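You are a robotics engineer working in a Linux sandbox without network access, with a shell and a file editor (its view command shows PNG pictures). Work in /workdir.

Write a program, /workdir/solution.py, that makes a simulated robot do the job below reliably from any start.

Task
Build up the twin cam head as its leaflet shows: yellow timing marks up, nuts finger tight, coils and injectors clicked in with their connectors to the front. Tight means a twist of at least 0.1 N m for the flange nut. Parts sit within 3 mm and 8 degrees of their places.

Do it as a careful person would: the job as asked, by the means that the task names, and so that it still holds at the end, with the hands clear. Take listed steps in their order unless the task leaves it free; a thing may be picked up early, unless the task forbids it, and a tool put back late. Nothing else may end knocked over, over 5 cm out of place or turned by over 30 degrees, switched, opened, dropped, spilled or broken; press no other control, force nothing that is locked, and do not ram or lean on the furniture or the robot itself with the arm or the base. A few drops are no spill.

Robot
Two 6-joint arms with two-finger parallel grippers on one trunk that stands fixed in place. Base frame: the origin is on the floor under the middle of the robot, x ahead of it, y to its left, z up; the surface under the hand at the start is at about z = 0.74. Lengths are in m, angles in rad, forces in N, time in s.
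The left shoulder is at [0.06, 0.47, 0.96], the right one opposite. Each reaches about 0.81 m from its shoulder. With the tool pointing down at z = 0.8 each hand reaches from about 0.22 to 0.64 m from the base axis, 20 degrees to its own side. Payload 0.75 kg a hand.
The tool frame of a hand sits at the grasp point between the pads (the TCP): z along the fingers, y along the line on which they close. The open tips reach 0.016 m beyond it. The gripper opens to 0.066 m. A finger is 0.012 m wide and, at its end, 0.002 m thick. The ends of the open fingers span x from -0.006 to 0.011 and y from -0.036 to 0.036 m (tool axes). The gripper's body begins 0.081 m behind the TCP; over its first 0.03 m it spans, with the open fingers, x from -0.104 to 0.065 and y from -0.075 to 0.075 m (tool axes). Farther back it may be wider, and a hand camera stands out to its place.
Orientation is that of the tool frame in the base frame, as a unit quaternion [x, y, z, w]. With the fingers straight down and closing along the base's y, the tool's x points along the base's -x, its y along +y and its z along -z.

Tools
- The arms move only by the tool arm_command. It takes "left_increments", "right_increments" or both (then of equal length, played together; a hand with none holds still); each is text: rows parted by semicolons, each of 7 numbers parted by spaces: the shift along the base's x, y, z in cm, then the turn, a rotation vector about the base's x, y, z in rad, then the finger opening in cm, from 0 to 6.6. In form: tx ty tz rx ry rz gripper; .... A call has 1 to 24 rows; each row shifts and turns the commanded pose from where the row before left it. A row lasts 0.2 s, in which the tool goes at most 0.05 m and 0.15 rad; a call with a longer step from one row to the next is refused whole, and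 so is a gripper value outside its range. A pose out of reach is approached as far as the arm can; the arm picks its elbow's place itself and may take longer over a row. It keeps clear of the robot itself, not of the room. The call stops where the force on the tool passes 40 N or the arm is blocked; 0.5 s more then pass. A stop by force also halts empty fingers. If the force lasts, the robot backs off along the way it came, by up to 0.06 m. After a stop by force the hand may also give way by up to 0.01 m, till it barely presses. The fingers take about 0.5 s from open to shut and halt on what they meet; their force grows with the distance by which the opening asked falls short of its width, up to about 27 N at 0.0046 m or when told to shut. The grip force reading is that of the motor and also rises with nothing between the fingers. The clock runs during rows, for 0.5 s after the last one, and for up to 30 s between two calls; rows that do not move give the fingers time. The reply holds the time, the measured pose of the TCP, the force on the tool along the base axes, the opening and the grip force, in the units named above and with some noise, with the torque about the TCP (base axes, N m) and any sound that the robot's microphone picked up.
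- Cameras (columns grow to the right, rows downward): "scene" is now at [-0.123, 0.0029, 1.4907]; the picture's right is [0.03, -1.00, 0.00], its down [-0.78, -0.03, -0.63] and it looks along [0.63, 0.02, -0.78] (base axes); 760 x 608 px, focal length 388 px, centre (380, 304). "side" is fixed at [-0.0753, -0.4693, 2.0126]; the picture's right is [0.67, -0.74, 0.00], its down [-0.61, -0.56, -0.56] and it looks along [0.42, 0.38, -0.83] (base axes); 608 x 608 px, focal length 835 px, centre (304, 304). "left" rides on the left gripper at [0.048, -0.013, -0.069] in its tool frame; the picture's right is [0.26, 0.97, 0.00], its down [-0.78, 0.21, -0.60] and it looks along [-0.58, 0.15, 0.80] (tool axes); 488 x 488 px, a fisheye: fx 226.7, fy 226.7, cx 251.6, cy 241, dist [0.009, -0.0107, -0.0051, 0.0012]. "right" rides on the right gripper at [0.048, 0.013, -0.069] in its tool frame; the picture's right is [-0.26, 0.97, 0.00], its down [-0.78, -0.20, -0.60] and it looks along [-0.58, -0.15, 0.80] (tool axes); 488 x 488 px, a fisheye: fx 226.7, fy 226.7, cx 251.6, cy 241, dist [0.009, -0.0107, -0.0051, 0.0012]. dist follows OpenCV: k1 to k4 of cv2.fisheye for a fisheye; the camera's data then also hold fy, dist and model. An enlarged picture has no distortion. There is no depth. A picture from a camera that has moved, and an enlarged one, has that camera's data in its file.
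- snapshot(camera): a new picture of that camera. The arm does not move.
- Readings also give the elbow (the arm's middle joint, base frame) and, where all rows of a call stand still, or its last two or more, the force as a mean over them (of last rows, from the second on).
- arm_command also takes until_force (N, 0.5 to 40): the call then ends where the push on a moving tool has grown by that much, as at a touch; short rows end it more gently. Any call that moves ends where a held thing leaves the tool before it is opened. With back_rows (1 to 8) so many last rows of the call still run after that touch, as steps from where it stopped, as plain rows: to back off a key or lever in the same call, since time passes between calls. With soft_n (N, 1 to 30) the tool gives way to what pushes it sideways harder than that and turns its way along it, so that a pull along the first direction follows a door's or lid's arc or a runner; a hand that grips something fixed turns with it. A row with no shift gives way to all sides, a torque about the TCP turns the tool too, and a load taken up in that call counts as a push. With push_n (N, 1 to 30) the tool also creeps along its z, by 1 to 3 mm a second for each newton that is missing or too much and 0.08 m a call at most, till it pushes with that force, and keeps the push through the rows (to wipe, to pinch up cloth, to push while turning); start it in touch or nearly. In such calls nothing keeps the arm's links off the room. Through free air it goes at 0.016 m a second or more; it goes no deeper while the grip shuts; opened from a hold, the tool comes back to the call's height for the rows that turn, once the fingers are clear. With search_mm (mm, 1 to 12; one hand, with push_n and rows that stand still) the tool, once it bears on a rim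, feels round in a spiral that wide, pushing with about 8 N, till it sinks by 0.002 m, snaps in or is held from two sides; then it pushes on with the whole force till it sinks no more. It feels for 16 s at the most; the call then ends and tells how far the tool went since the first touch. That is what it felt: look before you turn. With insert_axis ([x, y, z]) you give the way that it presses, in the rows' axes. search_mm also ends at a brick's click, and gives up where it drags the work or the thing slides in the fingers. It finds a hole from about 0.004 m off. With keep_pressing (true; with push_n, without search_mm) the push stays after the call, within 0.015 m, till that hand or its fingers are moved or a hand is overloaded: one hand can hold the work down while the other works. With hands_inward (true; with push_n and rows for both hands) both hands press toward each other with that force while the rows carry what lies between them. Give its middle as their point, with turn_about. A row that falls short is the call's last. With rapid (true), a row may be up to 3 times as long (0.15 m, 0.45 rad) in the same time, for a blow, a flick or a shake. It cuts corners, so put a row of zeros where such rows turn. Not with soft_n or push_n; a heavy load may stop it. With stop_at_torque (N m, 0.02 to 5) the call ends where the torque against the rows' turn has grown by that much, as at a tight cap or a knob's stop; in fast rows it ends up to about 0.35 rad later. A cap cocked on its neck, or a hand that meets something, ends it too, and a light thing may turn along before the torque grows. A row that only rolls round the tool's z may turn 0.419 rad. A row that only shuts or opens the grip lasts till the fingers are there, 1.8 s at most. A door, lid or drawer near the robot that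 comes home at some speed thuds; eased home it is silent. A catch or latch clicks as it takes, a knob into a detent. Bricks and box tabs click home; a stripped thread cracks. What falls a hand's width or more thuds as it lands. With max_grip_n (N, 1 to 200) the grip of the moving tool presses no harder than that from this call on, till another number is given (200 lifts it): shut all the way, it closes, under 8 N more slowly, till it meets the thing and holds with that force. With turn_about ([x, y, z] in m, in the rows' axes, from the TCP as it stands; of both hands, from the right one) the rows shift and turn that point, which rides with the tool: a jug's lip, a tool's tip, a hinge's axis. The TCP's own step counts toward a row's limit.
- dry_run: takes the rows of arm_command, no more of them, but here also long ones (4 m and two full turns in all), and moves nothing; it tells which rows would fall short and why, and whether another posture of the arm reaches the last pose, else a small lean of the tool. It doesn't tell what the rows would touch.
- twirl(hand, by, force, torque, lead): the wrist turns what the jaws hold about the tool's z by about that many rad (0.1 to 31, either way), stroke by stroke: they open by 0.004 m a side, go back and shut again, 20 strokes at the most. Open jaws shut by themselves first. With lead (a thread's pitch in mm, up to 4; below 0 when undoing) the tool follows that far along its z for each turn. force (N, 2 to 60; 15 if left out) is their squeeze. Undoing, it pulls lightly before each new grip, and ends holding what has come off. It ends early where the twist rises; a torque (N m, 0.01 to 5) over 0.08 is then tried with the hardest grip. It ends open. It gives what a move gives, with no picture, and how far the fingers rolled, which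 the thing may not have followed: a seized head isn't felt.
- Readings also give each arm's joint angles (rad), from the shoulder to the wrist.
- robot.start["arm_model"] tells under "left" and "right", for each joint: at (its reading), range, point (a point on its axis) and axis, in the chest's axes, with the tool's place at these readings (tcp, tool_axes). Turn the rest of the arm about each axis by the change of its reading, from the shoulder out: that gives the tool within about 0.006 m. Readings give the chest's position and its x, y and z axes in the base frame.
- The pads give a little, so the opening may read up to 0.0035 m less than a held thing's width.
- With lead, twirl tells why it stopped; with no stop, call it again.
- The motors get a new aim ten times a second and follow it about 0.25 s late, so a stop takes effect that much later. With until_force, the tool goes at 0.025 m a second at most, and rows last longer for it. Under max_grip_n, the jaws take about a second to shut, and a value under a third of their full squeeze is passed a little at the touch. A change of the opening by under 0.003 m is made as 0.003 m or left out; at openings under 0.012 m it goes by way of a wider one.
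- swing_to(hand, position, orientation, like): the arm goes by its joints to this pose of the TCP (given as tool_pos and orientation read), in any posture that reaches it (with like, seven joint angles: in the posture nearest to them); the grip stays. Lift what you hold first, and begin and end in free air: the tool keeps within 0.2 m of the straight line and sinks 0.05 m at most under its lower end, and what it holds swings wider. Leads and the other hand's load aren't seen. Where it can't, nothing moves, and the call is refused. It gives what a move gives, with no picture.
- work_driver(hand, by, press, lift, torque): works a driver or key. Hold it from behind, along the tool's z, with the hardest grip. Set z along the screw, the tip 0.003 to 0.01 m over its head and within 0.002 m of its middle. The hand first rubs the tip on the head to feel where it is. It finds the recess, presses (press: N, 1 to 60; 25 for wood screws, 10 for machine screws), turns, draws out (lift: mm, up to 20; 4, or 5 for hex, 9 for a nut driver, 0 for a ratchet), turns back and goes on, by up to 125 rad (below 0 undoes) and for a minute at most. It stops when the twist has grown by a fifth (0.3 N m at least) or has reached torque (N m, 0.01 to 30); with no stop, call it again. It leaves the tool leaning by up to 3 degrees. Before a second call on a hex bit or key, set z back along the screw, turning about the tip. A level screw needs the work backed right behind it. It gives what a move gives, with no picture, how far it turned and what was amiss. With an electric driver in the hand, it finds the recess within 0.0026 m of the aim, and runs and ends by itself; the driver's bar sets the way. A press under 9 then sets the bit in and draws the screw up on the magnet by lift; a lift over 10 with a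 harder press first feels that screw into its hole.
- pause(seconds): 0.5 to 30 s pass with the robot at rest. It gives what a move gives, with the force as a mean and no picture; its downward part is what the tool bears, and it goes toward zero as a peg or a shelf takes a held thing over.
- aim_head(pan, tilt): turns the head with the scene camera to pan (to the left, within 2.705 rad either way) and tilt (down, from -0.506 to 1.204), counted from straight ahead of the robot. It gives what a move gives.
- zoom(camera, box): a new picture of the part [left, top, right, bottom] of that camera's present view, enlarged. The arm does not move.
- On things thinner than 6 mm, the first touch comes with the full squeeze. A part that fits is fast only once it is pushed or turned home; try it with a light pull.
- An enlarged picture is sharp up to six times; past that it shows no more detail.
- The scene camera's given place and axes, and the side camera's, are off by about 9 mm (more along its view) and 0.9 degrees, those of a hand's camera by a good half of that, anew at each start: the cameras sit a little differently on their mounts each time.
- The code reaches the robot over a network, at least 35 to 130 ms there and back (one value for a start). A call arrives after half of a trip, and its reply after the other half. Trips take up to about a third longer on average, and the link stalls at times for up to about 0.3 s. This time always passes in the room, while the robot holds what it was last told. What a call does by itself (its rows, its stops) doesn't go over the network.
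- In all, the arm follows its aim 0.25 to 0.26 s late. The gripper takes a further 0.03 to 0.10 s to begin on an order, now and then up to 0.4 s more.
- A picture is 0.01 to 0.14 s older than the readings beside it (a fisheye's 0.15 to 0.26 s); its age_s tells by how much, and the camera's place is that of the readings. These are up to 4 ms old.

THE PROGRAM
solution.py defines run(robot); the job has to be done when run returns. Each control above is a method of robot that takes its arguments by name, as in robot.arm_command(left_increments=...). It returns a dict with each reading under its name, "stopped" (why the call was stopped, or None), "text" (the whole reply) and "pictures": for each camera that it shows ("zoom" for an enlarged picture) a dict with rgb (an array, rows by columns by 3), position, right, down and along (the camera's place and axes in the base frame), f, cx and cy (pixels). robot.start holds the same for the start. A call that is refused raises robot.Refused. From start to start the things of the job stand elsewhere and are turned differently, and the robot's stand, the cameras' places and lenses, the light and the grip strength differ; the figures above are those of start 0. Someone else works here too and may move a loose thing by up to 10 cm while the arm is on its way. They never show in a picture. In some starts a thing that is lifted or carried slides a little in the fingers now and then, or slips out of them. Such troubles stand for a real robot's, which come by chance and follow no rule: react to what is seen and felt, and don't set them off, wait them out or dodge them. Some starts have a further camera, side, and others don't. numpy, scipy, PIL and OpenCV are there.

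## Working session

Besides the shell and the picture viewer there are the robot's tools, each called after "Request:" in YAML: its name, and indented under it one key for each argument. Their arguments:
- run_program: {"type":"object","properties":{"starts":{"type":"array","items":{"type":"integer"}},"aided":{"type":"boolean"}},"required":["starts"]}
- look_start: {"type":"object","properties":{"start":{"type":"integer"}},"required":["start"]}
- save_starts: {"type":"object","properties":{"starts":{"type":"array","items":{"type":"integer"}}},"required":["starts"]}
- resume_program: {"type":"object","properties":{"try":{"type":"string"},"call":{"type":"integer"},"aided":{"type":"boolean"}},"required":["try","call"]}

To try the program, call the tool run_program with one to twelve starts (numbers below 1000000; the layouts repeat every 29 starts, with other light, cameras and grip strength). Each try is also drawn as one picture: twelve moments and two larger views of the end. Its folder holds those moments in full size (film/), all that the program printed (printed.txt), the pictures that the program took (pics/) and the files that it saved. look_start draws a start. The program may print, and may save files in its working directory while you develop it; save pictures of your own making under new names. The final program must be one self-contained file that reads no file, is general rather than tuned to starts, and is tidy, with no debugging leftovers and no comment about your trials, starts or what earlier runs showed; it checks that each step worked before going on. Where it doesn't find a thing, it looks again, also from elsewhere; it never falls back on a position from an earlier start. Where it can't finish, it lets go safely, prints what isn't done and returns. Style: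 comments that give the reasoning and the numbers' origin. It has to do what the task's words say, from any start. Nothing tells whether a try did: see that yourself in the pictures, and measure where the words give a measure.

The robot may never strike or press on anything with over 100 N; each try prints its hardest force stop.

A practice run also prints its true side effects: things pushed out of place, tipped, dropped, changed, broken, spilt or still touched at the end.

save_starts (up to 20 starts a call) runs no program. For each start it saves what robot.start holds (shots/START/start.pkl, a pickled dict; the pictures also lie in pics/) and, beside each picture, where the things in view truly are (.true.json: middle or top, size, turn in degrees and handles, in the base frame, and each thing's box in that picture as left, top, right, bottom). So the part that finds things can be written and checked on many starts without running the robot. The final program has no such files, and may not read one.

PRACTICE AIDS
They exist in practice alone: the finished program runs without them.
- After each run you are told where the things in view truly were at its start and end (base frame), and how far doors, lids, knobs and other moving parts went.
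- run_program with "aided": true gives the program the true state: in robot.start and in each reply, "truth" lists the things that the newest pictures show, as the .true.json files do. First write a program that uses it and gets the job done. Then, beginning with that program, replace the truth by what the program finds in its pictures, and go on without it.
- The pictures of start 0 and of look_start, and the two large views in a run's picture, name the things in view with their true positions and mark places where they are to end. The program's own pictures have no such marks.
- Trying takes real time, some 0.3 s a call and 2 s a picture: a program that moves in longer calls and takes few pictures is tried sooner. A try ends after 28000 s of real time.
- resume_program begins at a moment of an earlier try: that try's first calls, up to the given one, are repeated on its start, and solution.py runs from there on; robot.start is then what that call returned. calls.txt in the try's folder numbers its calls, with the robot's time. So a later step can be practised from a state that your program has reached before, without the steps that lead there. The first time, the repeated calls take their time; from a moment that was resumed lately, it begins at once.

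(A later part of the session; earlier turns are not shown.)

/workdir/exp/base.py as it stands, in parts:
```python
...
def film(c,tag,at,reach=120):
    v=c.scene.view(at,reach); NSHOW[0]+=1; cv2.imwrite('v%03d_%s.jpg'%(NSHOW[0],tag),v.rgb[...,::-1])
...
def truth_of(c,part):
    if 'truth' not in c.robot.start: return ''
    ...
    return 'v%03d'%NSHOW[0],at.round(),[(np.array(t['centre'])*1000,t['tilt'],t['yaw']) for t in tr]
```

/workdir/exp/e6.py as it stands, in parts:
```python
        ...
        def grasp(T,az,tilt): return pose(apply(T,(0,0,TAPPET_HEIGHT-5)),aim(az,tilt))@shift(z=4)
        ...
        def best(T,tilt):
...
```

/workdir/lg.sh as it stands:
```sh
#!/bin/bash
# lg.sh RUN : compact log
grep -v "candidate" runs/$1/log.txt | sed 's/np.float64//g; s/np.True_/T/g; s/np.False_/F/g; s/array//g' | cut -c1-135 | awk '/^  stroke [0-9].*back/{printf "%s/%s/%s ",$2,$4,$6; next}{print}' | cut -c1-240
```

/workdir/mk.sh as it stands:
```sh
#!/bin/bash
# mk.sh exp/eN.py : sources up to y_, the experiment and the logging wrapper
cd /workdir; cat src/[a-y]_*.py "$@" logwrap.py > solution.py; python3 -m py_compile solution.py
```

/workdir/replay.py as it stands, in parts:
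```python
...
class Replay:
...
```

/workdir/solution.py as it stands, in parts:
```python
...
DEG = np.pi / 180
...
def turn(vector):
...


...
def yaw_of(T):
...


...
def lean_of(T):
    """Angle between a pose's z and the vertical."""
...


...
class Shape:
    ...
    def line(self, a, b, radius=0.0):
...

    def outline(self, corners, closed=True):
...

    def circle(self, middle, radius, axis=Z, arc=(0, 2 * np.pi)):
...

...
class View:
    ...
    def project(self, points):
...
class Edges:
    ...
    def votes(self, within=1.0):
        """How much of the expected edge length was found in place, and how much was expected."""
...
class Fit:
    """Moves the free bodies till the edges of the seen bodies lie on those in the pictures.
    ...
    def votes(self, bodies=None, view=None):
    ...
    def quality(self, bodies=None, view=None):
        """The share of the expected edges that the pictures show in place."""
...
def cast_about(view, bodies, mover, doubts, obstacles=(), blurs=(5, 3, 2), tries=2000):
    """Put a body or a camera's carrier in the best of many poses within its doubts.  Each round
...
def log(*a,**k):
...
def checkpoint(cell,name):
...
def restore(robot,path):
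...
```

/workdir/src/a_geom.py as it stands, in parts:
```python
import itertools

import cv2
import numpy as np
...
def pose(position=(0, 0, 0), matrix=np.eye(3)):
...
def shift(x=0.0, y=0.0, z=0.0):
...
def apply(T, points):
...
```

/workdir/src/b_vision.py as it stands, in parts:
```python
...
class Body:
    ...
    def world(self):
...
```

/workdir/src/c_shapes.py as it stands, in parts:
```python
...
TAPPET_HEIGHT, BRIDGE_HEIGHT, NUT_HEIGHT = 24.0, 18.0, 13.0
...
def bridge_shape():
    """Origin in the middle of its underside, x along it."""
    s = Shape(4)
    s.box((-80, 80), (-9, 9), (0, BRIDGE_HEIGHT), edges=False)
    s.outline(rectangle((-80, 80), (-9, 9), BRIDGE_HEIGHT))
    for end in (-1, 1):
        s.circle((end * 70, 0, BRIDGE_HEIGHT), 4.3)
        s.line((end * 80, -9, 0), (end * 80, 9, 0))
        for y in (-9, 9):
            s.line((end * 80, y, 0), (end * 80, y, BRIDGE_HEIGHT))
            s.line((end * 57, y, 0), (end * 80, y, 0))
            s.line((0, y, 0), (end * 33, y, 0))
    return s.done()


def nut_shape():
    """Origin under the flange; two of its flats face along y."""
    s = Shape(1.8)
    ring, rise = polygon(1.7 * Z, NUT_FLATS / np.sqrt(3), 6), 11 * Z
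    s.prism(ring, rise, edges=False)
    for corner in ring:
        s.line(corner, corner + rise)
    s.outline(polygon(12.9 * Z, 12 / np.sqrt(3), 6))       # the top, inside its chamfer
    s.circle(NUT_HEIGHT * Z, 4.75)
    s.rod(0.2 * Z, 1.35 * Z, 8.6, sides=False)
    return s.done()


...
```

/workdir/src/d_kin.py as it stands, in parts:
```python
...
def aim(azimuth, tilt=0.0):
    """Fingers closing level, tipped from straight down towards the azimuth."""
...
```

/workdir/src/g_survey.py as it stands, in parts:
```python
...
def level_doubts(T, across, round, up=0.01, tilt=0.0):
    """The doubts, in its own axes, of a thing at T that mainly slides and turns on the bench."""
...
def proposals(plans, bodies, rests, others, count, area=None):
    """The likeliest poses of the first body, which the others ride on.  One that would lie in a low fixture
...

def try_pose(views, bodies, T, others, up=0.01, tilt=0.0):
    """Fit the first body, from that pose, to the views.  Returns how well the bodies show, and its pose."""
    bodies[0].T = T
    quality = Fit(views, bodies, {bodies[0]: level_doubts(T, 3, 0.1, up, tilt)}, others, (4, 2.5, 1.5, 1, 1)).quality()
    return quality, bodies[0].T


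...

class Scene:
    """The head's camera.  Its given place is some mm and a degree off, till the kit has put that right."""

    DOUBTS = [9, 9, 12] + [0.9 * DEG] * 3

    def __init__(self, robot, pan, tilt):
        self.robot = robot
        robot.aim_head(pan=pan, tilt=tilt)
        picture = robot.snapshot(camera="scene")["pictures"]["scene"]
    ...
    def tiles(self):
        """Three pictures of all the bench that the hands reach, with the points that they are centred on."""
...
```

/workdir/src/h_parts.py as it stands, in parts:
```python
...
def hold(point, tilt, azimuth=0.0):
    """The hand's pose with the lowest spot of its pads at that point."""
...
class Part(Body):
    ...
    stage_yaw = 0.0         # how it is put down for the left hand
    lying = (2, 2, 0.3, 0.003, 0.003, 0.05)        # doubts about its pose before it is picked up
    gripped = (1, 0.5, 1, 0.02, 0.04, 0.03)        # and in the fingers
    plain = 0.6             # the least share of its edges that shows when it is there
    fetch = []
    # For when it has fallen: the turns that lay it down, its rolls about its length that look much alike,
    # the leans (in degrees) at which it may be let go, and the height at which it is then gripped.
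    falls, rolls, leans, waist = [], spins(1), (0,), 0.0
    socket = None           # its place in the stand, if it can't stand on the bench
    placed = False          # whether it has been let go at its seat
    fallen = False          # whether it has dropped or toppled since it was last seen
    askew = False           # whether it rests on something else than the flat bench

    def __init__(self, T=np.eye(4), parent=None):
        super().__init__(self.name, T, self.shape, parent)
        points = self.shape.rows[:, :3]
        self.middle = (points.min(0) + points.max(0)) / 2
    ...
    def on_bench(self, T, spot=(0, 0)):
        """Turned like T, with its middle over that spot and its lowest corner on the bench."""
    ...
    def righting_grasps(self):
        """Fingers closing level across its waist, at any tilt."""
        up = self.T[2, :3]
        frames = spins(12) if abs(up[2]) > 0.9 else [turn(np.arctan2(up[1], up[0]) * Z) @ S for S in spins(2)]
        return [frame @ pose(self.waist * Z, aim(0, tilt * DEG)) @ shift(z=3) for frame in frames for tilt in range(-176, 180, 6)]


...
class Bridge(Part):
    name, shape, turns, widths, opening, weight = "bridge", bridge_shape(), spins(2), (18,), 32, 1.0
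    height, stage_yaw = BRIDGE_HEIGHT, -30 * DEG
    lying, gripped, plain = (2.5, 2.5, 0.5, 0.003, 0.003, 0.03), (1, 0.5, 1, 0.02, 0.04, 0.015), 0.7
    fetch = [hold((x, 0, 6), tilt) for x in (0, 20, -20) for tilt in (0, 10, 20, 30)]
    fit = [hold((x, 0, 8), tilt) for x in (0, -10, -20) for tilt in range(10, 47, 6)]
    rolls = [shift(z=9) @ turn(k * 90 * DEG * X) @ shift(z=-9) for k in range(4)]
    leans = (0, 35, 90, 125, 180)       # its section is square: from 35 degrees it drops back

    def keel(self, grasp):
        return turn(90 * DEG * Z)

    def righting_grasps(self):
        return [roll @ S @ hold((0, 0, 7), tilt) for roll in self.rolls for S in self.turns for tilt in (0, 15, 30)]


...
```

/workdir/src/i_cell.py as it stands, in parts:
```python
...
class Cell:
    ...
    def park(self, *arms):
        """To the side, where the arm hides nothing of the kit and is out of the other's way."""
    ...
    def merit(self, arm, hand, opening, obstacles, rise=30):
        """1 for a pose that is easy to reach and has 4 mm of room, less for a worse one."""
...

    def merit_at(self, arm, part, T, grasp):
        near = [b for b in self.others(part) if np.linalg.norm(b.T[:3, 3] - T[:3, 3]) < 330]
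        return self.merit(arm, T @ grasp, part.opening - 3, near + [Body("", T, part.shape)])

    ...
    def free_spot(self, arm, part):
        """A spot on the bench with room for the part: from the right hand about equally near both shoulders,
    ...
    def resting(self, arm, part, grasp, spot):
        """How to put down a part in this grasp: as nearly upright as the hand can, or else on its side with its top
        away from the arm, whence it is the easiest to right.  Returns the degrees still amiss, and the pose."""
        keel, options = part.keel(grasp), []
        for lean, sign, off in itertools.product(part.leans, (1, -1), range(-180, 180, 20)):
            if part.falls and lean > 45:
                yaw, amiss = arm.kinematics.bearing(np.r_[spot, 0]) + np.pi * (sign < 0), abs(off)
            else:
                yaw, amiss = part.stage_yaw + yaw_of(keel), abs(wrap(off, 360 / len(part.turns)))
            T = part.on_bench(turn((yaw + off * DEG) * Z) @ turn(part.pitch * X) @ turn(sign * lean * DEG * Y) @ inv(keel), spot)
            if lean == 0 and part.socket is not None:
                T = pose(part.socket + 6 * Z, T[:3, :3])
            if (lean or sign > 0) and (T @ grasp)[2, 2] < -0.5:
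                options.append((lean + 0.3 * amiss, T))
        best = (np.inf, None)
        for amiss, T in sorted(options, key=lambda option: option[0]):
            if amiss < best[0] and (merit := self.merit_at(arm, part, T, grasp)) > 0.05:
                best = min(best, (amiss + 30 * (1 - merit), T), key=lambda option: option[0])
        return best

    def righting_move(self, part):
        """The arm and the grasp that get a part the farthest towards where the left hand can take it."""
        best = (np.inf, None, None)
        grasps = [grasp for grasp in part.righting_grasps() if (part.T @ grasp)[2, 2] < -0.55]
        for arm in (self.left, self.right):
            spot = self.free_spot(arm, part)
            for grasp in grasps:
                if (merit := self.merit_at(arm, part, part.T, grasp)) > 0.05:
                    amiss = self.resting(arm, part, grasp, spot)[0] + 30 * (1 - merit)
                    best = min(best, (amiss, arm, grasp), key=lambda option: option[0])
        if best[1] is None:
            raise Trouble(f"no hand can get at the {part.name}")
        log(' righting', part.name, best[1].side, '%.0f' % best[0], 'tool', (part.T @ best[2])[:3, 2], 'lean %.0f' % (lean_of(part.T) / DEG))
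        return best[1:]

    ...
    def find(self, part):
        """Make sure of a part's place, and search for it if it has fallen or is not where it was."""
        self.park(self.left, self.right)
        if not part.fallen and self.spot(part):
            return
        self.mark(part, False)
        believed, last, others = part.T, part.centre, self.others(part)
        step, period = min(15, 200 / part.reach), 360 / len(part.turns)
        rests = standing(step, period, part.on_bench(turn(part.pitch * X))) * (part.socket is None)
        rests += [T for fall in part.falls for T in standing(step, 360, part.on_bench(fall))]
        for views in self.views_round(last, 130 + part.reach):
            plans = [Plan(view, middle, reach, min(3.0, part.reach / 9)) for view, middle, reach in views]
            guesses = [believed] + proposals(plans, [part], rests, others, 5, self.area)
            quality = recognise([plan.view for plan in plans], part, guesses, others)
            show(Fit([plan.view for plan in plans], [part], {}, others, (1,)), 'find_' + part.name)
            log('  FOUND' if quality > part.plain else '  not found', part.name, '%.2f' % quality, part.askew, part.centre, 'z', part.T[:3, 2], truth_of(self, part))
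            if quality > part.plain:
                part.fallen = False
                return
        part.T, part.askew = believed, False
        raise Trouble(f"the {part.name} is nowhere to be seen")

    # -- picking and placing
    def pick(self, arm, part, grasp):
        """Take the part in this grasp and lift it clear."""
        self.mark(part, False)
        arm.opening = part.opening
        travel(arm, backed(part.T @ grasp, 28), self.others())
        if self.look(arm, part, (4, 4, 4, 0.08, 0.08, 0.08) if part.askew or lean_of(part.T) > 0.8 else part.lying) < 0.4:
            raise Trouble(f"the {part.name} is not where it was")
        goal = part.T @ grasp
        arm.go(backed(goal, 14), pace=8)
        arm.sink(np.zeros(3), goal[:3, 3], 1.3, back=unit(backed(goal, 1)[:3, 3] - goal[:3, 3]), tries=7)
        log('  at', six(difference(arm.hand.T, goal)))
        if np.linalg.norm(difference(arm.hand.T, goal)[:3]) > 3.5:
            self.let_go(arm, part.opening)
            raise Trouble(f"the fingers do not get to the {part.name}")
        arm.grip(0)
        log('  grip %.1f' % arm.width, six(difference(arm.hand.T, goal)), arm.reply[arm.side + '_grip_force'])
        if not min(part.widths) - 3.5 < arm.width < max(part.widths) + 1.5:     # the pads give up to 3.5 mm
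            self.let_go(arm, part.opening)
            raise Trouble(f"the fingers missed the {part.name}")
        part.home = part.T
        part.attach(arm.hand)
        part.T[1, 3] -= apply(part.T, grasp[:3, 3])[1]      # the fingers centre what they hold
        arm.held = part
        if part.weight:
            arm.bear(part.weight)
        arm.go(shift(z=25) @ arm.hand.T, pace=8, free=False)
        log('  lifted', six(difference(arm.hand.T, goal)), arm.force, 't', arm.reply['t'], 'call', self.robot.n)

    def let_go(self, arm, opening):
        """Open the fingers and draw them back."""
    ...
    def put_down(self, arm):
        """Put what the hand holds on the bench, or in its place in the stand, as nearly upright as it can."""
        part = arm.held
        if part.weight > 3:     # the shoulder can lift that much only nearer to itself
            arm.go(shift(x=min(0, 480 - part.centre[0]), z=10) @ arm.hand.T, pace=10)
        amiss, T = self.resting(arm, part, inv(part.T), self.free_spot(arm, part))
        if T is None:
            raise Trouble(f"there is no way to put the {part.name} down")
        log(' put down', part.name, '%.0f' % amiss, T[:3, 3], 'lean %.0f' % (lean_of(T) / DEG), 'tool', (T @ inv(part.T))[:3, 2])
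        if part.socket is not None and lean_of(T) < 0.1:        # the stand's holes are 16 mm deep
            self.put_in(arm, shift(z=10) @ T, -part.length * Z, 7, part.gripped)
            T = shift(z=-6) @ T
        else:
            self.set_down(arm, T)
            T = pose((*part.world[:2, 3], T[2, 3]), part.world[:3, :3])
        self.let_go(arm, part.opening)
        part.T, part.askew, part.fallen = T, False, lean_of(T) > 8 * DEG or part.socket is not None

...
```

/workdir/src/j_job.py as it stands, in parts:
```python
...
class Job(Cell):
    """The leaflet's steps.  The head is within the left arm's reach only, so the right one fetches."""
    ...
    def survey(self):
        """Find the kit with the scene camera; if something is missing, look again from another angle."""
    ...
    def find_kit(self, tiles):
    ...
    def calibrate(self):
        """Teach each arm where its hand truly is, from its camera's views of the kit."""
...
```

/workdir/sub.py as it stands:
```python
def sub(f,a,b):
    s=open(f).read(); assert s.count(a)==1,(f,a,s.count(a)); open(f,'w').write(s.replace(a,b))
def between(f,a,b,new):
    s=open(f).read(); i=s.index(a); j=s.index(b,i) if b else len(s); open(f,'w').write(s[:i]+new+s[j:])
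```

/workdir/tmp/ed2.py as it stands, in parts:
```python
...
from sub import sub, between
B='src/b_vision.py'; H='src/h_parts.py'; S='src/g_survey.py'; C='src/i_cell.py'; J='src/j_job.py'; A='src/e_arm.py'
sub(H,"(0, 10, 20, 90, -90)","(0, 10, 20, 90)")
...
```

```bash
cd /workdir && cat > tmp/ed3.py <<'E'
import sys; sys.path.insert(0,'/workdir')
from sub import sub, between
H='src/h_parts.py'; C='src/i_cell.py'; J='src/j_job.py'
sub(H,"return [roll @ S @ hold((0, 0, 7), tilt) for roll in self.rolls for S in self.turns for tilt in (0, 15, 30)]",
"""return [roll @ S @ hold((x, 0, 7), tilt) for roll in self.rolls for S in self.turns
                for x in (0, 24, -24, 68, -68) for tilt in (0, 15, 30)]""")
sub(C,"""                if (merit := self.merit_at(arm, part, part.T, grasp)) > 0.05:
                    amiss = self.resting(arm, part, grasp, spot)[0] + 30 * (1 - merit)
""","""                merit = self.merit_at(arm, part, part.T, grasp)
                amiss = 30 * (1 - merit) + 200 * (merit < 0.05) + 0.2 * np.linalg.norm(grasp[:3, 3] - part.middle)
                if merit > -0.3 and amiss < best[0]:
                    amiss += self.resting(arm, part, grasp, spot)[0]
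""")
sub(C,"""                return
        part.T, part.askew = believed, False
        raise""","""                return
            part.T, part.askew = believed, False
        raise""")
E
python3 tmp/ed3.py
cat > exp/tip1.py <<'E'
def tip(c,part,leans):
    part.leans=leans
    arm,g=c.righting_move(part); c.park(c.right if arm is c.left else c.left); c.pick(arm,part,g); c.put_down(arm); part.fallen=True
    del part.leans
    c.park(c.left,c.right); film(c,'tip_'+part.name,part.centre,max(40,part.reach+10))
    try: c.find(part)
    except Trouble as t: log('NOTFOUND',t)
    checkpoint(c,'tip%d'%c.robot.n)
def experiment(robot):
    c=Job(robot); CELL[0]=c; c.survey(); c.calibrate(); checkpoint(c,'cal')
    for part,seq in ((c.tappets[7],((90,),(180,))),(c.nuts[0],((0,),(100,),(180,))),(c.bridges[0],((0,),(55,),(145,)))):
        for leans in seq:
            log('=====',part.name,leans,'call',robot.n)
            try: tip(c,part,leans)
            except Trouble as t:
                log('TROUBLE',t,truth_of(c,part),'call',robot.n); print(part.name,leans,t)
                for arm in (c.left,c.right):
                    if arm.held: c.let_go(arm,part.opening)
                break
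E
./mk.sh exp/base.py exp/tip1.py && cat > tmp/t1.py <<'E'
import sys,time; sys.path.insert(0,'/workdir'); import os; os.chdir('/workdir/tmp')
import solution as S; from replay import Replay
from solution import *
S.log=print
r=Replay('050_start8'); c=S.restore(r,'/workdir/runs/050_start8/ck_cal.pkl')
for p in c.injectors+c.coils: p.socket=p.T[:3,3]
for part,T in ((c.tappets[7],turn(90*DEG*X)),(c.nuts[0],turn(100*DEG*X)),(c.injectors[0],turn(90*DEG*X)),(c.coils[0],turn(88*DEG*X)),(c.camshafts[0],turn(4*DEG*X)@turn(-70*DEG*Y)),(c.bridges[0],turn(90*DEG*X))):
    part.shape=type(part).shape; h=part.T
    for yaw,spot in ((0,(440,400)),(90,(440,400)),(-90,(440,400)),(30,(340,0))):
        part.T=part.on_bench(turn(yaw*DEG*Z)@T,spot); t=time.time()
        for k in range(4):
            try: arm,g=c.righting_move(part)
            except Trouble as e: print(e); break
            a,P=c.resting(arm,part,g,c.free_spot(arm,part)); print('    ->',round(a),P[:3,3].round(),'lean',round(lean_of(P)/DEG),'yaw',round(yaw_of(P)/DEG),(P@g)[:3,2].round(2),'%.0fs'%(time.time()-t)); part.T=P
            if lean_of(P)<40*DEG: break
    part.T=h
E
timeout 570 python3 tmp/t1.py 2>&1 | cut -c1-110 | paste - - | cut -c1-170
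```

```text
 righting tappet left 18 tool [-0.    0.69 -0.72] lean 90	    -> 12 [390. 340. 739.] lean 0 yaw 0 [-0.   -0.72 -0.69] 4s
 righting tappet left 24 tool [-0.53 -0.   -0.85] lean 90	    -> 20 [390. 340. 739.] lean 0 yaw -20 [-0.29 -0.8  -0.53] 2s
 righting tappet left 110 tool [-0.03  0.   -1.  ] lean 90	    -> 109 [384. 351. 753.] lean 90 yaw 28 [ 0.02 -0.03 -1.  ] 2s
 righting tappet left 32 tool [-0.21  0.39 -0.9 ] lean 90	    -> 28 [391. 342. 742.] lean 10 yaw -20 [-0.28 -0.76 -0.59] 4s
 righting tappet right 11 tool [-0.39  0.68 -0.62] lean 90	    -> 6 [340.   0. 739.] lean 0 yaw 60 [ 0.53 -0.31 -0.79] 5s
 righting nut left 49 tool [-0.    0.83 -0.56] lean 100	    -> 21 [391. 340. 741.] lean 10 yaw -90 [-0.56  0.   -0.83] 4s
 righting nut left 53 tool [-0.41 -0.   -0.91] lean 100	    -> 41 [391. 342. 743.] lean 20 yaw -30 [-0.41 -0.72 -0.56] 2s
 righting nut left 131 tool [ 0.14  0.   -0.99] lean 100	    -> 127 [389. 346. 749.] lean 100 yaw 8 [-0.02  0.14 -0.99] 2s
 righting nut left 52 tool [-0.1   0.66 -0.74] lean 100	    -> 31 [389. 338. 743.] lean 20 yaw 150 [ 0.31  0.53 -0.79] 5s
 righting nut right 46 tool [-0.1   0.18 -0.98] lean 100	    -> 35 [342.  -3. 744.] lean 30 yaw -150 [-0.42  0.73 -0.53] 6s
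 righting injector left 64 tool [-0.    0.53 -0.85] lean 90	    -> 36 [645. 487. 812.] lean 0 yaw 40 [ 0.55 -0.65 -0.53] 2s
 righting injector left 60 tool [-0.53 -0.   -0.85] lean 90	    -> 36 [645. 487. 812.] lean 0 yaw 40 [ 0.55 -0.65 -0.53] 2s
 righting injector left 112 tool [-0.14  0.   -0.99] lean 90	    -> 109 [411. 315. 748.] lean 90 yaw 28 [ 0.07 -0.12 -0.99] 2s
 righting injector left 62 tool [-0.25  0.47 -0.85] lean 90	    -> 36 [645. 487. 812.] lean 0 yaw 40 [ 0.55 -0.65 -0.53] 4s
 righting injector left 93 tool [ 0.03 -0.06 -1.  ] lean 90	    -> 90 [422. 334. 748.] lean 90 yaw 68 [ 0.06 -0.03 -1.  ] 3s
 righting injector left 60 tool [-0.49  0.19 -0.85] lean 90	    -> 36 [645. 487. 812.] lean 0 yaw 40 [ 0.55 -0.65 -0.53] 4s
 righting coil left 16 tool [-0.    0.5  -0.87] lean 88	    -> 9 [646. 387. 855.] lean 0 yaw 20 [ 0.29 -0.8  -0.53] 2s
 righting coil left 12 tool [-0.5  -0.   -0.87] lean 88	    -> 9 [646. 387. 855.] lean 0 yaw 20 [ 0.29 -0.8  -0.53] 1s
 righting coil left 110 tool [-0.56  0.   -0.83] lean 88	    -> 107 [422. 297. 755.] lean 88 yaw 28 [ 0.27 -0.49 -0.83] 2s
 righting coil left 34 tool [-0.24  0.44 -0.87] lean 88	    -> 9 [646. 387. 855.] lean 0 yaw 20 [ 0.29 -0.8  -0.53] 4s
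 righting coil left 90 tool [ 0.05 -0.09 -0.99] lean 88	    -> 88 [442. 328. 755.] lean 88 yaw 68 [ 0.1  -0.04 -0.99] 5s
 righting coil left 11 tool [-0.47  0.18 -0.87] lean 88	    -> 9 [646. 387. 855.] lean 0 yaw 20 [ 0.29 -0.8  -0.53] 6s
 righting camshaft left 30 tool [ 0.17 -0.19 -0.97] lean 70	    -> 23 [392. 338. 760.] lean 20 yaw -1 [-0.62 -0.21 -0.76] 7s
 righting camshaft left 6 tool [ 0.2   0.54 -0.82] lean 70	    -> 3 [390. 338. 760.] lean 4 yaw 0 [-0.57 -0.2  -0.8 ] 6s
 righting camshaft left 9 tool [ 0.05 -0.64 -0.76] lean 70	    -> 6 [390. 338. 760.] lean 4 yaw 0 [-0.5   0.06 -0.86] 5s
 righting camshaft left 6 tool [ 0.57  0.09 -0.82] lean 70	    -> 3 [390. 338. 760.] lean 4 yaw 0 [-0.57 -0.2  -0.8 ] 7s
 righting bridge left 91 tool [ 0. -0. -1.] lean 90	    -> 90 [374. 348. 749.] lean 90 yaw -30 [-0. -0. -1.] 2s
 righting bridge left 91 tool [-0. -0. -1.] lean 90	    -> 90 [374. 348. 749.] lean 90 yaw -30 [-0. -0. -1.] 4s
 righting bridge left 91 tool [-0. -0. -1.] lean 90	    -> 90 [374. 348. 749.] lean 90 yaw -30 [-0. -0. -1.] 6s
 righting bridge left 91 tool [-0. -0. -1.] lean 90	    -> 90 [374. 348. 749.] lean 90 yaw -30 [-0. -0. -1.] 8s
 righting bridge left 95 tool [ 0. -0. -1.] lean 90	    -> 90 [366. 332. 749.] lean 90 yaw 150 [ 0.  0. -1.] 3s
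 righting bridge left 91 tool [ 0.  0. -1.] lean 90	    -> 90 [366. 332. 749.] lean 90 yaw 150 [ 0.  0. -1.] 5s
 righting bridge left 91 tool [ 0.  0. -1.] lean 90	    -> 90 [366. 332. 749.] lean 90 yaw 150 [ 0.  0. -1.] 7s
 righting bridge left 91 tool [ 0.  0. -1.] lean 90	    -> 90 [366. 332. 749.] lean 90 yaw 150 [ 0.  0. -1.] 9s
 righting bridge left 95 tool [-0. -0. -1.] lean 90	    -> 90 [374. 348. 749.] lean 90 yaw -30 [-0. -0. -1.] 3s
 righting bridge left 91 tool [-0. -0. -1.] lean 90	    -> 90 [374. 348. 749.] lean 90 yaw -30 [-0. -0. -1.] 5s
 righting bridge left 91 tool [-0. -0. -1.] lean 90	    -> 90 [374. 348. 749.] lean 90 yaw -30 [-0. -0. -1.] 7s
 righting bridge left 91 tool [-0. -0. -1.] lean 90	    -> 90 [374. 348. 749.] lean 90 yaw -30 [-0. -0. -1.] 9s
 righting bridge left 95 tool [ 0. -0. -1.] lean 90	    -> 90 [374. 348. 749.] lean 90 yaw -30 [-0. -0. -1.] 5s
 righting bridge left 91 tool [-0. -0. -1.] lean 90	    -> 90 [374. 348. 749.] lean 90 yaw -30 [-0. -0. -1.] 7s
 righting bridge left 91 tool [-0. -0. -1.] lean 90	    -> 90 [374. 348. 749.] lean 90 yaw -30 [-0. -0. -1.] 8s
 righting bridge left 91 tool [-0. -0. -1.] lean 90	    -> 90 [374. 348. 749.] lean 90 yaw -30 [-0. -0. -1.] 10s
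```

```bash
cd /workdir && cat > tmp/ed4.py <<'E'
import sys; sys.path.insert(0,'/workdir')
from sub import sub, between
H='src/h_parts.py'; C='src/i_cell.py'; J='src/j_job.py'
sub(H,"""        return [frame @ pose(self.waist * Z, aim(0, tilt * DEG)) @ shift(z=3) for frame in frames for tilt in range(-176, 180, 6)]""",
"""        return [frame @ pose(self.waist * Z, aim(0, tilt * DEG)) @ shift(z=self.widths[0] / 8)
                for frame in frames for tilt in range(-176, 180, 6)]""")
sub(H,"""    socket = None """,'''    narrower = 0            # by how much less than to take it the fingers open to put it down
    socket = None ''')
sub(H,"""    leans = (0, 35, 90, 125, 180)       # its section is square: from 35 degrees it drops back
""","""    # Its section is square, so from 35 degrees it drops back; the lower finger then has little room.
    leans, narrower = (0, 35, 90, 125, 180), 8
""")
sub(C,"""    def merit_at(self, arm, part, T, grasp):""","""    def merit_at(self, arm, part, T, grasp, narrower=0):""")
sub(C,"return self.merit(arm, T @ grasp, part.opening - 3, near","return self.merit(arm, T @ grasp, part.opening - 3 - narrower, near")
sub(C,"(merit := self.merit_at(arm, part, T, grasp)) > 0.05:","(merit := self.merit_at(arm, part, T, grasp, part.narrower)) > 0.05:")
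sub(C,"""        self.let_go(arm, part.opening)
        part.T, part.askew,""","""        self.let_go(arm, part.opening - part.narrower * (lean_of(T) > 0.3))
        part.T, part.askew,""")
E
python3 tmp/ed4.py; ./mk.sh exp/base.py exp/tip1.py; sed -i 's/for part,T in (.*/for part,T in ((c.bridges[0],turn(90*DEG*X)),(c.nuts[0],turn(100*DEG*X))):/' tmp/t1.py;  timeout 570 python3 tmp/t1.py 2>&1 | cut -c1-110 | paste - - | cut -c1-170
```

```text
 righting bridge left 53 tool [ 0. -0. -1.] lean 90	    -> 52 [373. 344. 745.] lean 35 yaw -30 [-0.41 -0.71 -0.57] 2s
 righting bridge left 56 tool [ 0. -0. -1.] lean 90	    -> 52 [367. 336. 745.] lean 35 yaw 150 [ 0.41  0.71 -0.57] 4s
 righting bridge left 56 tool [-0. -0. -1.] lean 90	    -> 52 [373. 344. 745.] lean 35 yaw -30 [-0.41 -0.71 -0.57] 4s
 righting bridge left 57 tool [ 0. -0. -1.] lean 90	    -> 52 [373. 344. 745.] lean 35 yaw -30 [-0.41 -0.71 -0.57] 6s
 righting nut left 38 tool [-0.    0.83 -0.56] lean 100	    -> 14 [391. 340. 741.] lean 10 yaw -90 [-0.56  0.   -0.83] 4s
 righting nut left 46 tool [-0.5  -0.   -0.87] lean 100	    -> 39 [391. 342. 743.] lean 20 yaw -30 [-0.38 -0.66 -0.64] 2s
 righting nut left 128 tool [ 0.03  0.   -1.  ] lean 100	    -> 126 [389. 346. 749.] lean 100 yaw 8 [-0.01  0.03 -1.  ] 2s
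 righting nut left 41 tool [-0.1   0.66 -0.74] lean 100	    -> 28 [391. 341. 741.] lean 10 yaw -30 [-0.37 -0.64 -0.67] 6s
 righting nut right 37 tool [-0.41  0.72 -0.56] lean 100	    -> 19 [341.  -1. 741.] lean 10 yaw -150 [-0.28  0.48 -0.83] 7s
```

```bash
cd /workdir && python3 - <<'E'
from sub import sub
sub('src/i_cell.py',"T = pose((*part.world[:2, 3], T[2, 3]), part.world[:3, :3])","T = pose((*part.world[:2, 3], T[2, 3]), T[:3, :3])")
E
./mk.sh exp/base.py exp/tip1.py
```

```text
(no output)
```

Request:
run_program:
  starts: [3]
  aided: true

```text
start 3: the program ran to its end; ended at 393 s after 215 calls; force stops 0; side effects: none; picture: runs/051_start3/film.png
truly, at the start (base frame, m): bucket tappet middle [0.525, 0.325, 0.755], turned -90.0 degrees; bucket tappet middle [0.525, 0.377, 0.755], turned -90.0 degrees; bucket tappet middle [0.525, 0.429, 0.755], turned -90.0 degrees; bucket tappet middle [0.525, 0.481, 0.755], turned -90.0 degrees; bucket tappet middle [0.581, 0.325, 0.755], turned -90.0 degrees; bucket tappet middle [0.581, 0.377, 0.755], turned -90.0 degrees; bucket tappet middle [0.581, 0.429, 0.755], turned -90.0 degrees; bucket tappet middle [0.581, 0.481, 0.755], turned -90.0 degrees; blue banded camshaft middle [0.619, -0.18, 0.773], turned -90.0 degrees; red banded camshaft middle [0.683, -0.18, 0.773], turned -90.0 degrees; bearing bridge middle [0.425, -0.143, 0.749], turned 4.0 degrees; bearing bridge middle [0.485, -0.119, 0.749], turned 3.0 degrees; flange nut middle [0.562, -0.177, 0.746], turned -108.0 degrees; flange nut middle [0.56, -0.288, 0.746], turned -100.0 degrees; flange nut middle [0.471, -0.276, 0.746], turned -98.0 degrees; flange nut middle [0.495, -0.321, 0.746], turned -88.0 degrees
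truly, at the end (base frame, m): 
tappet (180,) no hand can get at the tappet
```

```bash
cd /workdir && ./lg.sh 051_start3 | sed -n '/checkpoint cal/,$p' | grep -v "guess [0-9]\|lower" | cut -c1-190; python3 - <<'E'
import cv2,numpy as np,glob
fs=sorted(glob.glob('runs/051_start3/v*_tip_*.jpg'))
ims=[cv2.resize(cv2.imread(f),(475,380)) for f in fs]
while len(ims)%4: ims.append(ims[0]*0)
cv2.imwrite('tmp/m.png',np.vstack([np.hstack(ims[i:i+4]) for i in range(0,len(ims),4)]))
E
```

```text
== checkpoint cal call 39
===== tappet (90,) call 39
 righting tappet left 108 tool [ 0.4  -0.68 -0.62] lean 0
  [v001]  look tappet marks 0.74 part 0.94 0.84 [-0.21  0.35  0.31 -0.26 -0.16 -0.  ] hand [ 0.29 -0.13 -0.    0.02  0.13 -0.12]
  at [-0.86 -0.56 -0.93  0.29 -0.63 -0.04]
  grip 26.6 [-0.86 -0.4  -0.83  0.2  -0.51  0.04] 26.9
  lifted [-0.74  0.11 23.71  0.45 -0.51 -0.  ] [ 4.7  0.7 -5.6] t 85.6 call 48
 put down tappet 101 [378.52 344.55 753.64] lean 90 tool [-0.57  0.23 -0.79]
  [v002]  look tappet marks None part 0.65 0.63 [ 0.43 -0.75 -1.01  3.73  2.13  0.  ] hand [0. 0. 0. 0. 0. 0.]
   guess tappet 0.83 True [387.79 334.12 753.85] lean 91
  [v004]  FOUND tappet 0.83 True [387.79 334.12 753.85] z [ 0.93 -0.37 -0.02] ('v005', ([395., 324., 754.]), [(([396., 324., 754.]), 90
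== checkpoint tip63 call 63
===== tappet (180,) call 63
TROUBLE no hand can get at the tappet ('v006', ([395., 324., 754.]), [(([396., 324., 754.]), 90, -24.0), (([525., 325., 755.]), 0, -90.
===== nut (0,) call 64
 righting nut right 0 tool [-0.03 -0.02 -1.  ] lean 0
  [v007]  look nut marks 0.73 part 0.65 0.66 [-0.61 -0.28 -0.09  0.    0.05 -4.51] hand [-2.25 -0.77  0.57 -0.45 -0.06  0.04]
  at [ 0.21 -0.11  0.65  0.15 -0.27  0.17]
  grip 14.1 [ 0.32 -0.43  0.65  0.1  -0.28  0.1 ] 27.2
  lifted [ 0.62 -0.5  24.81  0.09 -0.51  0.12] [ 0.7  0.6 -4.4] t 132.4 call 74
 put down nut 0 [340.    0.  739.8] lean 0 tool [-0.01 -0.03 -1.  ]
  [v008]  look nut marks 0.68 part 0.74 0.75 [ 0.   -0.06  0.68  0.08  0.44  0.05] hand [ 0.12 -0.04 -0.14 -0.03 -0.07  0.01]
   guess nut 0.76 False [339.8    4.67 746.4 ] lean 0
   guess nut 0.76 False [339.8    4.67 746.4 ] lean 0
   guess nut 0.79 True [340.03   4.67 745.95] lean 1
   guess nut 0.35 True [404.57 -58.12 747.84] lean 175
   guess nut 0.36 True [466.03 -28.12 746.34] lean 163
   guess nut 0.13 False [461.56 -15.1  747.46] lean 100
  [v010]  FOUND nut 0.79 True [340.03   4.67 745.95] z [ 0.01 -0.    1.  ] ('v011', ([346.,  -6., 746.]), [(([346.,  -5., 746.]), 0, -6
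== checkpoint tip89 call 89
===== nut (100,) call 89
 righting nut left 383 tool [ 0.59  0.35 -0.72] lean 1
  [v012]  look nut marks 0.83 part 0.75 0.72 [ 0.14  0.31 -1.88  2.45 -2.34 -0.41] hand [-0.23 -0.27  0.12  0.07 -0.01  0.06]
  at [-0.07 -0.49  0.99  0.6   0.34 -0.57]
  grip 12.2 [-0.19 -0.13  0.91  0.69  0.35 -0.52] 26.5
  lifted [-0.2  -0.3  27.28  0.69  0.51 -0.62] [  4.4 -12.4  -6.3] t 184.1 call 100
 put down nut 146 [405.71 395.12 749.6 ] lean 100 tool [-0.55 -0.62 -0.56]
  [v013]  look nut marks 0.69 part 0.63 0.64 [ 1.79  3.13  3.07 -0.92  1.58 -2.6 ] hand [-0.02  0.05  0.01  0.03 -0.01  0.01]
   guess nut 0.49 True [409.33 401.56 749.38] lean 97
   guess nut 0.72 False [411.14 402.45 747.46] lean 100
   guess nut 0.51 True [405.19 396.15 746.62] lean 172
   guess nut 0.48 False [501.37 273.29 753.46] lean 100
   guess nut 0.44 False [493.34 268.31 752.1 ] lean 180
   guess nut 0.30 True [376.27 335.64 749.13] lean 93
  [v015]  FOUND nut 0.72 False [411.14 402.45 747.46] z [ 0.7   0.7  -0.17] ('v016', ([419., 392., 747.]), [(([419., 392., 747.]), 99, 
== checkpoint tip116 call 116
===== nut (180,) call 116
 righting nut left 222 tool [ 0.53  0.53 -0.67] lean 100
  [v017]  look nut marks 0.66 part 0.64 0.67 [ 0.27  0.6  -0.95  2.2   0.42 -0.59] hand [-0.09 -0.02  0.06 -0.12  0.06  0.02]
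  at [-0.5   0.63  1.09 -0.18 -0.05  0.48]
  grip 15.2 [-0.64  0.79  0.95 -0.16 -0.01  0.5 ] 26.8
  lifted [-0.81  1.18 26.98  0.14  0.21  0.47] [ 3.6 -2.7 -6.5] t 228.9 call 125
 put down nut 198 [410.  400.  752.7] lean 180 tool [-0.52  0.11 -0.85]
  [v018]  look nut marks None part 0.82 0.70 [ 0.55 -0.23  4.33 -0.77 -0.75 -0.35] hand [0. 0. 0. 0. 0. 0.]
   guess nut 0.71 True [408.92 398.43 747.24] lean 174
   guess nut 0.37 False [408.87 398.44 746.4 ] lean 0
   guess nut 0.48 False [501.48 273.32 753.46] lean 100
   guess nut 0.44 False [417.85 404.08 747.46] lean 100
   guess nut 0.39 False [493.46 268.43 752.1 ] lean 180
   guess nut 0.31 True [377.16 336.64 748.66] lean 94
  [v020]  FOUND nut 0.71 True [408.92 398.43 747.24] z [-0.08 -0.06 -1.  ] ('v021', ([417., 388., 747.]), [])
== checkpoint tip141 call 141
===== bridge (0,) call 141
 righting bridge right 24 tool [ 0. -0. -1.] lean 0
  [v022]  look bridge marks 0.67 part 0.95 0.95 [0.49 0.58 0.09 0.12 0.04 0.04] hand [ 0.19 -0.06  0.45 -0.03  0.18  0.04]
  at [-0.02 -0.14  1.13  0.19  0.2  -0.05]
  grip 17.8 [-0.03 -0.24  0.95  0.18  0.21 -0.06] 26.9
  lifted [ 0.94 -0.27 26.71  0.04  0.12  0.06] [-0.3 -0.4 -5.6] t 272.0 call 150
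 put down bridge 21 [340.   0. 740.] lean 0 tool [ 0.  0. -1.]
  [v023]  look bridge marks 0.69 part 0.77 0.77 [-0.31 -0.04  0.71  0.43 -0.45  0.02] hand [ 0.07  0.09  0.15 -0.04  0.06 -0.02]
   guess bridge 0.95 False [339.85   2.36 749.  ] lean 0
  [v025]  FOUND bridge 0.95 False [339.85   2.36 749.  ] z [-0. -0.  1.] ('v026', ([346.,  -8., 749.]), [])
== checkpoint tip165 call 165
===== bridge (55,) call 165
 righting bridge left 74 tool [ 0.  0. -1.] lean 0
  [v027]  look bridge marks 0.75 part 0.98 0.98 [-0.02  0.04 -0.06 -0.06  0.02 -0.03] hand [-0.   -0.03  0.76 -0.08  0.2   0.  ]
  at [ 0.58 -0.13  1.28  0.57  0.12 -0.62]
  grip 17.8 [ 0.39 -0.02  1.31  0.61  0.16 -0.63] 27.3
  lifted [ 1.23 -0.65 27.27  0.35 -0.01 -0.59] [ 2.1 -3.5 -5.6] t 325.9 call 177
 put down bridge 72 [333.69 286.38 747.37] lean 55 tool [ 0.41  0.72 -0.57]
  [v028]  look bridge marks 0.57 part 0.80 0.80 [-0.67 -0.1   0.49 -0.26 -0.69  0.21] hand [-0.35  0.07 -0.07  0.   -0.04 -0.03]
   guess bridge 0.69 True [326.53 275.87 754.55] lean 121
   guess bridge 0.32 False [303.23 264.34 749.  ] lean 90
   guess bridge 0.75 False [325.73 272.36 749.  ] lean 90
   guess bridge 0.50 True [476.24 384.52 747.29] lean 106
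   guess bridge 0.45 False [474.64 417.31 749.  ] lean 90
   guess bridge 0.39 False [474.8  358.79 749.  ] lean 90
  [v030]  FOUND bridge 0.75 False [325.73 272.36 749.  ] z [-0.5  -0.87 -0.  ] ('v031', ([333., 262., 749.]), [])
== checkpoint tip192 call 192
===== bridge (145,) call 192
 righting bridge left 163 tool [ 0.  0. -1.] lean 90
  [v032]  look bridge marks None part 0.98 0.98 [-2.01  0.98 -0.26  0.26 -0.02  0.49] hand [0. 0. 0. 0. 0. 0.]
  at [ 0.61 -0.22 -0.24 -0.01  0.31 -0.21]
  grip 17.4 [ 0.87  0.3  -0.34  0.14  0.24 -0.09] 26.9
  lifted [ 1.5  -0.58 24.1   0.06  0.2  -0.06] [-0.4 -1.4 -5. ] t 369.6 call 202
 put down bridge 162 [332.58 284.47 759.91] lean 145 tool [ 0.41  0.71 -0.57]
  [v033]  look bridge marks 0.55 part 0.78 0.78 [-0.19 -0.28 -0.11 -1.74  0.33 -0.04] hand [-0.01  0.   -0.04 -0.   -0.02 -0.  ]
   guess bridge 0.40 False [330.03 277.63 752.53] lean 55
   guess bridge 0.46 False [474.84 382.18 749.  ] lean 90
   guess bridge 0.56 True [478.34 418.69 747.44] lean 127
   guess bridge 0.40 False [474.94 358.84 749.  ] lean 90
   guess bridge 0.25 False [308.16 260.61 749.  ] lean 90
   guess bridge 0.71 False [326.05 271.3  749.  ] lean 180
  [v035]  FOUND bridge 0.71 False [326.05 271.3  749.  ] z [ 0. -0. -1.] ('v036', ([333., 261., 749.]), [])
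== checkpoint tip215 call 215
```

View /workdir/tmp/m.png

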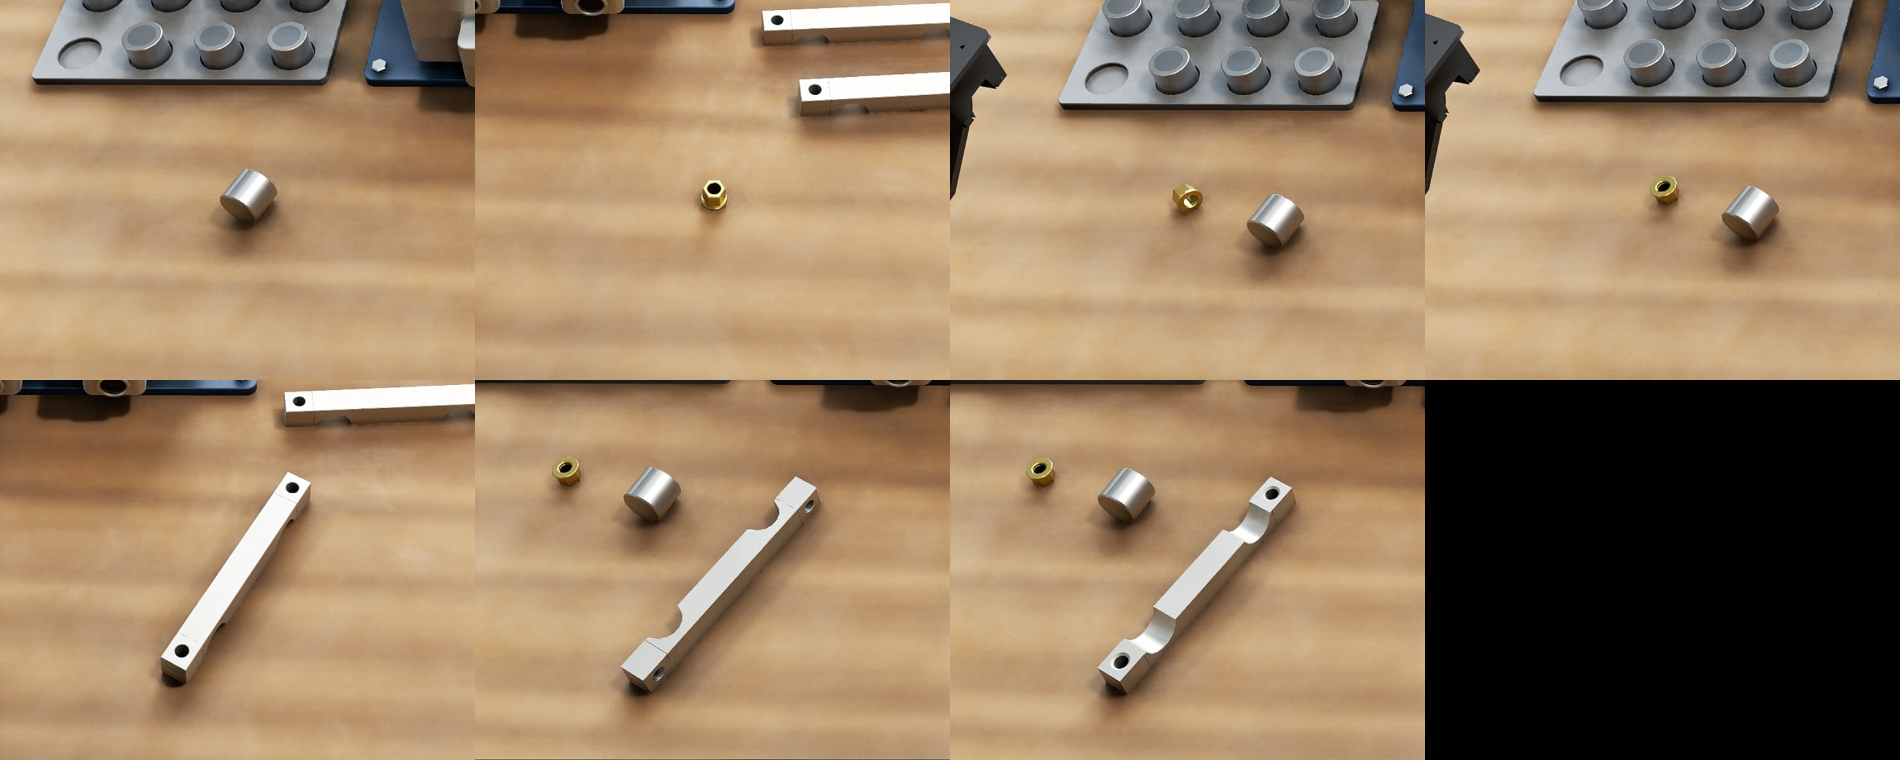

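```bash
cd /workdir && cat > tmp/ed5.py <<'E'
import sys; sys.path.insert(0,'/workdir')
from sub import sub, between
H='src/h_parts.py'; C='src/i_cell.py'; J='src/j_job.py'; P='src/c_shapes.py'; S='src/g_survey.py'
sub(P,"""        s.circle((end * 70, 0, BRIDGE_HEIGHT), 4.3)
        s.line((end * 80, -9, 0), (end * 80, 9, 0))
        for y in (-9, 9):
""","""        for z in (0, BRIDGE_HEIGHT):
            s.circle((end * 70, 0, z), 4.3)
        for x in (33, 57, 80):
            s.line((end * x, -9, 0), (end * x, 9, 0))
        for y in (-9, 9):
            s.outline([(end * 45 + 12 * np.cos(a), y, 12 * np.sin(a)) for a in np.linspace(0, np.pi, 6)], closed=False)
""")
sub(P,"""    s.circle(NUT_HEIGHT * Z, 4.75)
""","""    for z in (0, NUT_HEIGHT):
        s.circle(z * Z, 4.75)
""")
between(S,"def try_pose(","class Scene:",'''Trial = namedtuple("Trial", "quality evidence T askew")


def try_pose(views, bodies, T, others, up=0.01, tilt=0.0):
    """Fit the first body to the views, from that pose on.  The evidence also grows with the edges' length,
    and so tells the side with more to see from the plain one."""
    bodies[0].T = T
    fit = Fit(views, bodies, {bodies[0]: level_doubts(T, 3, 0.1, up, tilt)}, others, (4, 2.5, 1.5, 1, 1))
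    return Trial(fit.quality(), fit.quality() * fit.votes()[0], bodies[0].T, tilt > 0)


def locate(plans, bodies, rests, others, count=5, up=0.01, area=None):
    """Put the first body, which the others ride on, where the plans' views show them best, and tell how well."""
    views = [plan.view for plan in plans]
    trials = [try_pose(views, bodies, T, others, up) for T in proposals(plans, bodies, rests, others, count, area)]
    best = max(trials, key=lambda trial: trial.quality, default=Trial(0, 0, bodies[0].T, False))
    bodies[0].T = best.T
    return best.quality


def recognise(views, part, guesses, others):
    """Put a part that may have fallen at the best of the poses near these guesses, and tell how well it shows.
    Each of its rolls gets a chance, and it is taken to lie askew only where that shows clearly better."""
    trials = []
    for guess in guesses:
        best = Trial(0, 0, guess, False)
        for _ in range(2):
            rolled = [try_pose(views, [part], best.T @ roll, others)._replace(askew=best.askew) for roll in part.rolls]
            best = max(best, *rolled, key=lambda trial: trial.evidence)
            part.T = best.T
            view = min(views, key=lambda view: np.linalg.norm(view.project(part.centre) - view.size / 2))
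            cast_about(view, [part], part, level_doubts(part.T, 3, 0.06, 0.5, 0.12), others, blurs=(6, 4, 2))
            tilted = try_pose(views, [part], part.T, others, 4, 0.1)
            if tilted.quality > best.quality + 0.1 * (not best.askew):
                best = tilted
        log('   guess', part.name, '%.2f' % best.quality, best.askew, apply(best.T, part.middle), 'lean %.0f' % (lean_of(best.T) / DEG))
        trials.append(best)
        if best.quality > 0.8:
            break
    quality, _, part.T, part.askew = max(trials, key=lambda trial: trial.quality - 0.07 * trial.askew)
    return quality


''')
sub('src/a_geom.py',"import itertools\n","import itertools\nfrom collections import namedtuple\n")
E
python3 tmp/ed5.py; ./mk.sh exp/base.py exp/tip1.py
cat > tmp/t2.py <<'E'
import sys,time,glob; sys.path.insert(0,'/workdir'); import os; os.chdir('/workdir/tmp')
import solution as S; from replay import Replay
from solution import *
S.log=lambda *a,**k:None
# survey on recorded starts
for run in sys.argv[1:]:
    r=Replay(run); r.strict=False; L=pickle.load(open('/workdir/runs/%s/log.pkl'%run,'rb'))
    c=S.restore(r,'/workdir/runs/%s/ck_cal.pkl'%run); n=[d['n'] for d in L if d['call']=='aim_head'][0]; r.n=n-1
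    q=[]; ol=S.locate
    def loc(plans,bodies,*a,**k):
        v=ol(plans,bodies,*a,**k); q.append('%s %.2f'%(bodies[0].name[:3],v)); return v
    S.locate=loc; t=time.time(); old=[b.T for b in c.bridges+c.nuts]
    try:
        c.scene=Scene(r,0,0.85); c.find_kit(c.scene.tiles()); print(run,*q[4:],'%.0fs'%(time.time()-t),np.round([np.linalg.norm(b.T[:3,3]-o[:3,3]) for b,o in zip(c.bridges+c.nuts,old)],1))
    except Trouble as e: print(run,*q[4:],e)
    S.locate=ol
E
(timeout 570 python3 tmp/t2.py 046_start{1,2,5,6,7,8} > tmp/o1 2>&1 & timeout 570 python3 tmp/t2.py 046_start{9,10,11,12,13,14} > tmp/o2 2>&1; wait); cat tmp/o1 tmp/o2
```

```text
046_start1 bri 0.96 bri 0.94 nut 0.72 nut 0.66 nut 0.63 nut 0.61 10s [0.  0.1 0.  0.  0.  0. ]
046_start2 bri 0.98 bri 0.89 nut 0.76 nut 0.74 nut 0.69 nut 0.67 11s [0. 0. 0. 0. 0. 0.]
046_start5 bri 0.92 bri 0.86 nut 0.76 nut 0.73 nut 0.66 nut 0.64 10s [0.1 0.  0.  0.  0.  0. ]
046_start6 bri 0.86 bri 0.79 nut 0.71 nut 0.70 nut 0.67 nut 0.62 10s [0.  0.1 0.  0.  0.  0. ]
046_start7 bri 0.86 bri 0.85 nut 0.67 nut 0.63 nut 0.63 nut 0.60 9s [0.1 0.  0.  0.  0.  0. ]
046_start8 bri 0.97 bri 0.93 nut 0.73 nut 0.72 nut 0.71 nut 0.62 10s [0. 0. 0. 0. 0. 0.]
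046_start9 bri 0.98 bri 0.97 nut 0.71 nut 0.69 nut 0.63 nut 0.56 a nut is nowhere to be seen
046_start10 bri 0.91 bri 0.84 nut 0.71 nut 0.65 nut 0.63 nut 0.58 a nut is nowhere to be seen
046_start11 bri 0.97 bri 0.94 nut 0.79 nut 0.70 nut 0.64 nut 0.57 a nut is nowhere to be seen
046_start12 bri 0.89 bri 0.82 nut 0.71 nut 0.71 nut 0.70 nut 0.69 9s [0. 0. 0. 0. 0. 0.]
046_start13 bri 0.99 bri 0.87 nut 0.83 nut 0.75 nut 0.74 nut 0.74 9s [0. 0. 0. 0. 0. 0.]
046_start14 bri 0.96 bri 0.96 nut 0.78 nut 0.73 nut 0.67 nut 0.65 9s [0. 0. 0. 0. 0. 0.]
```

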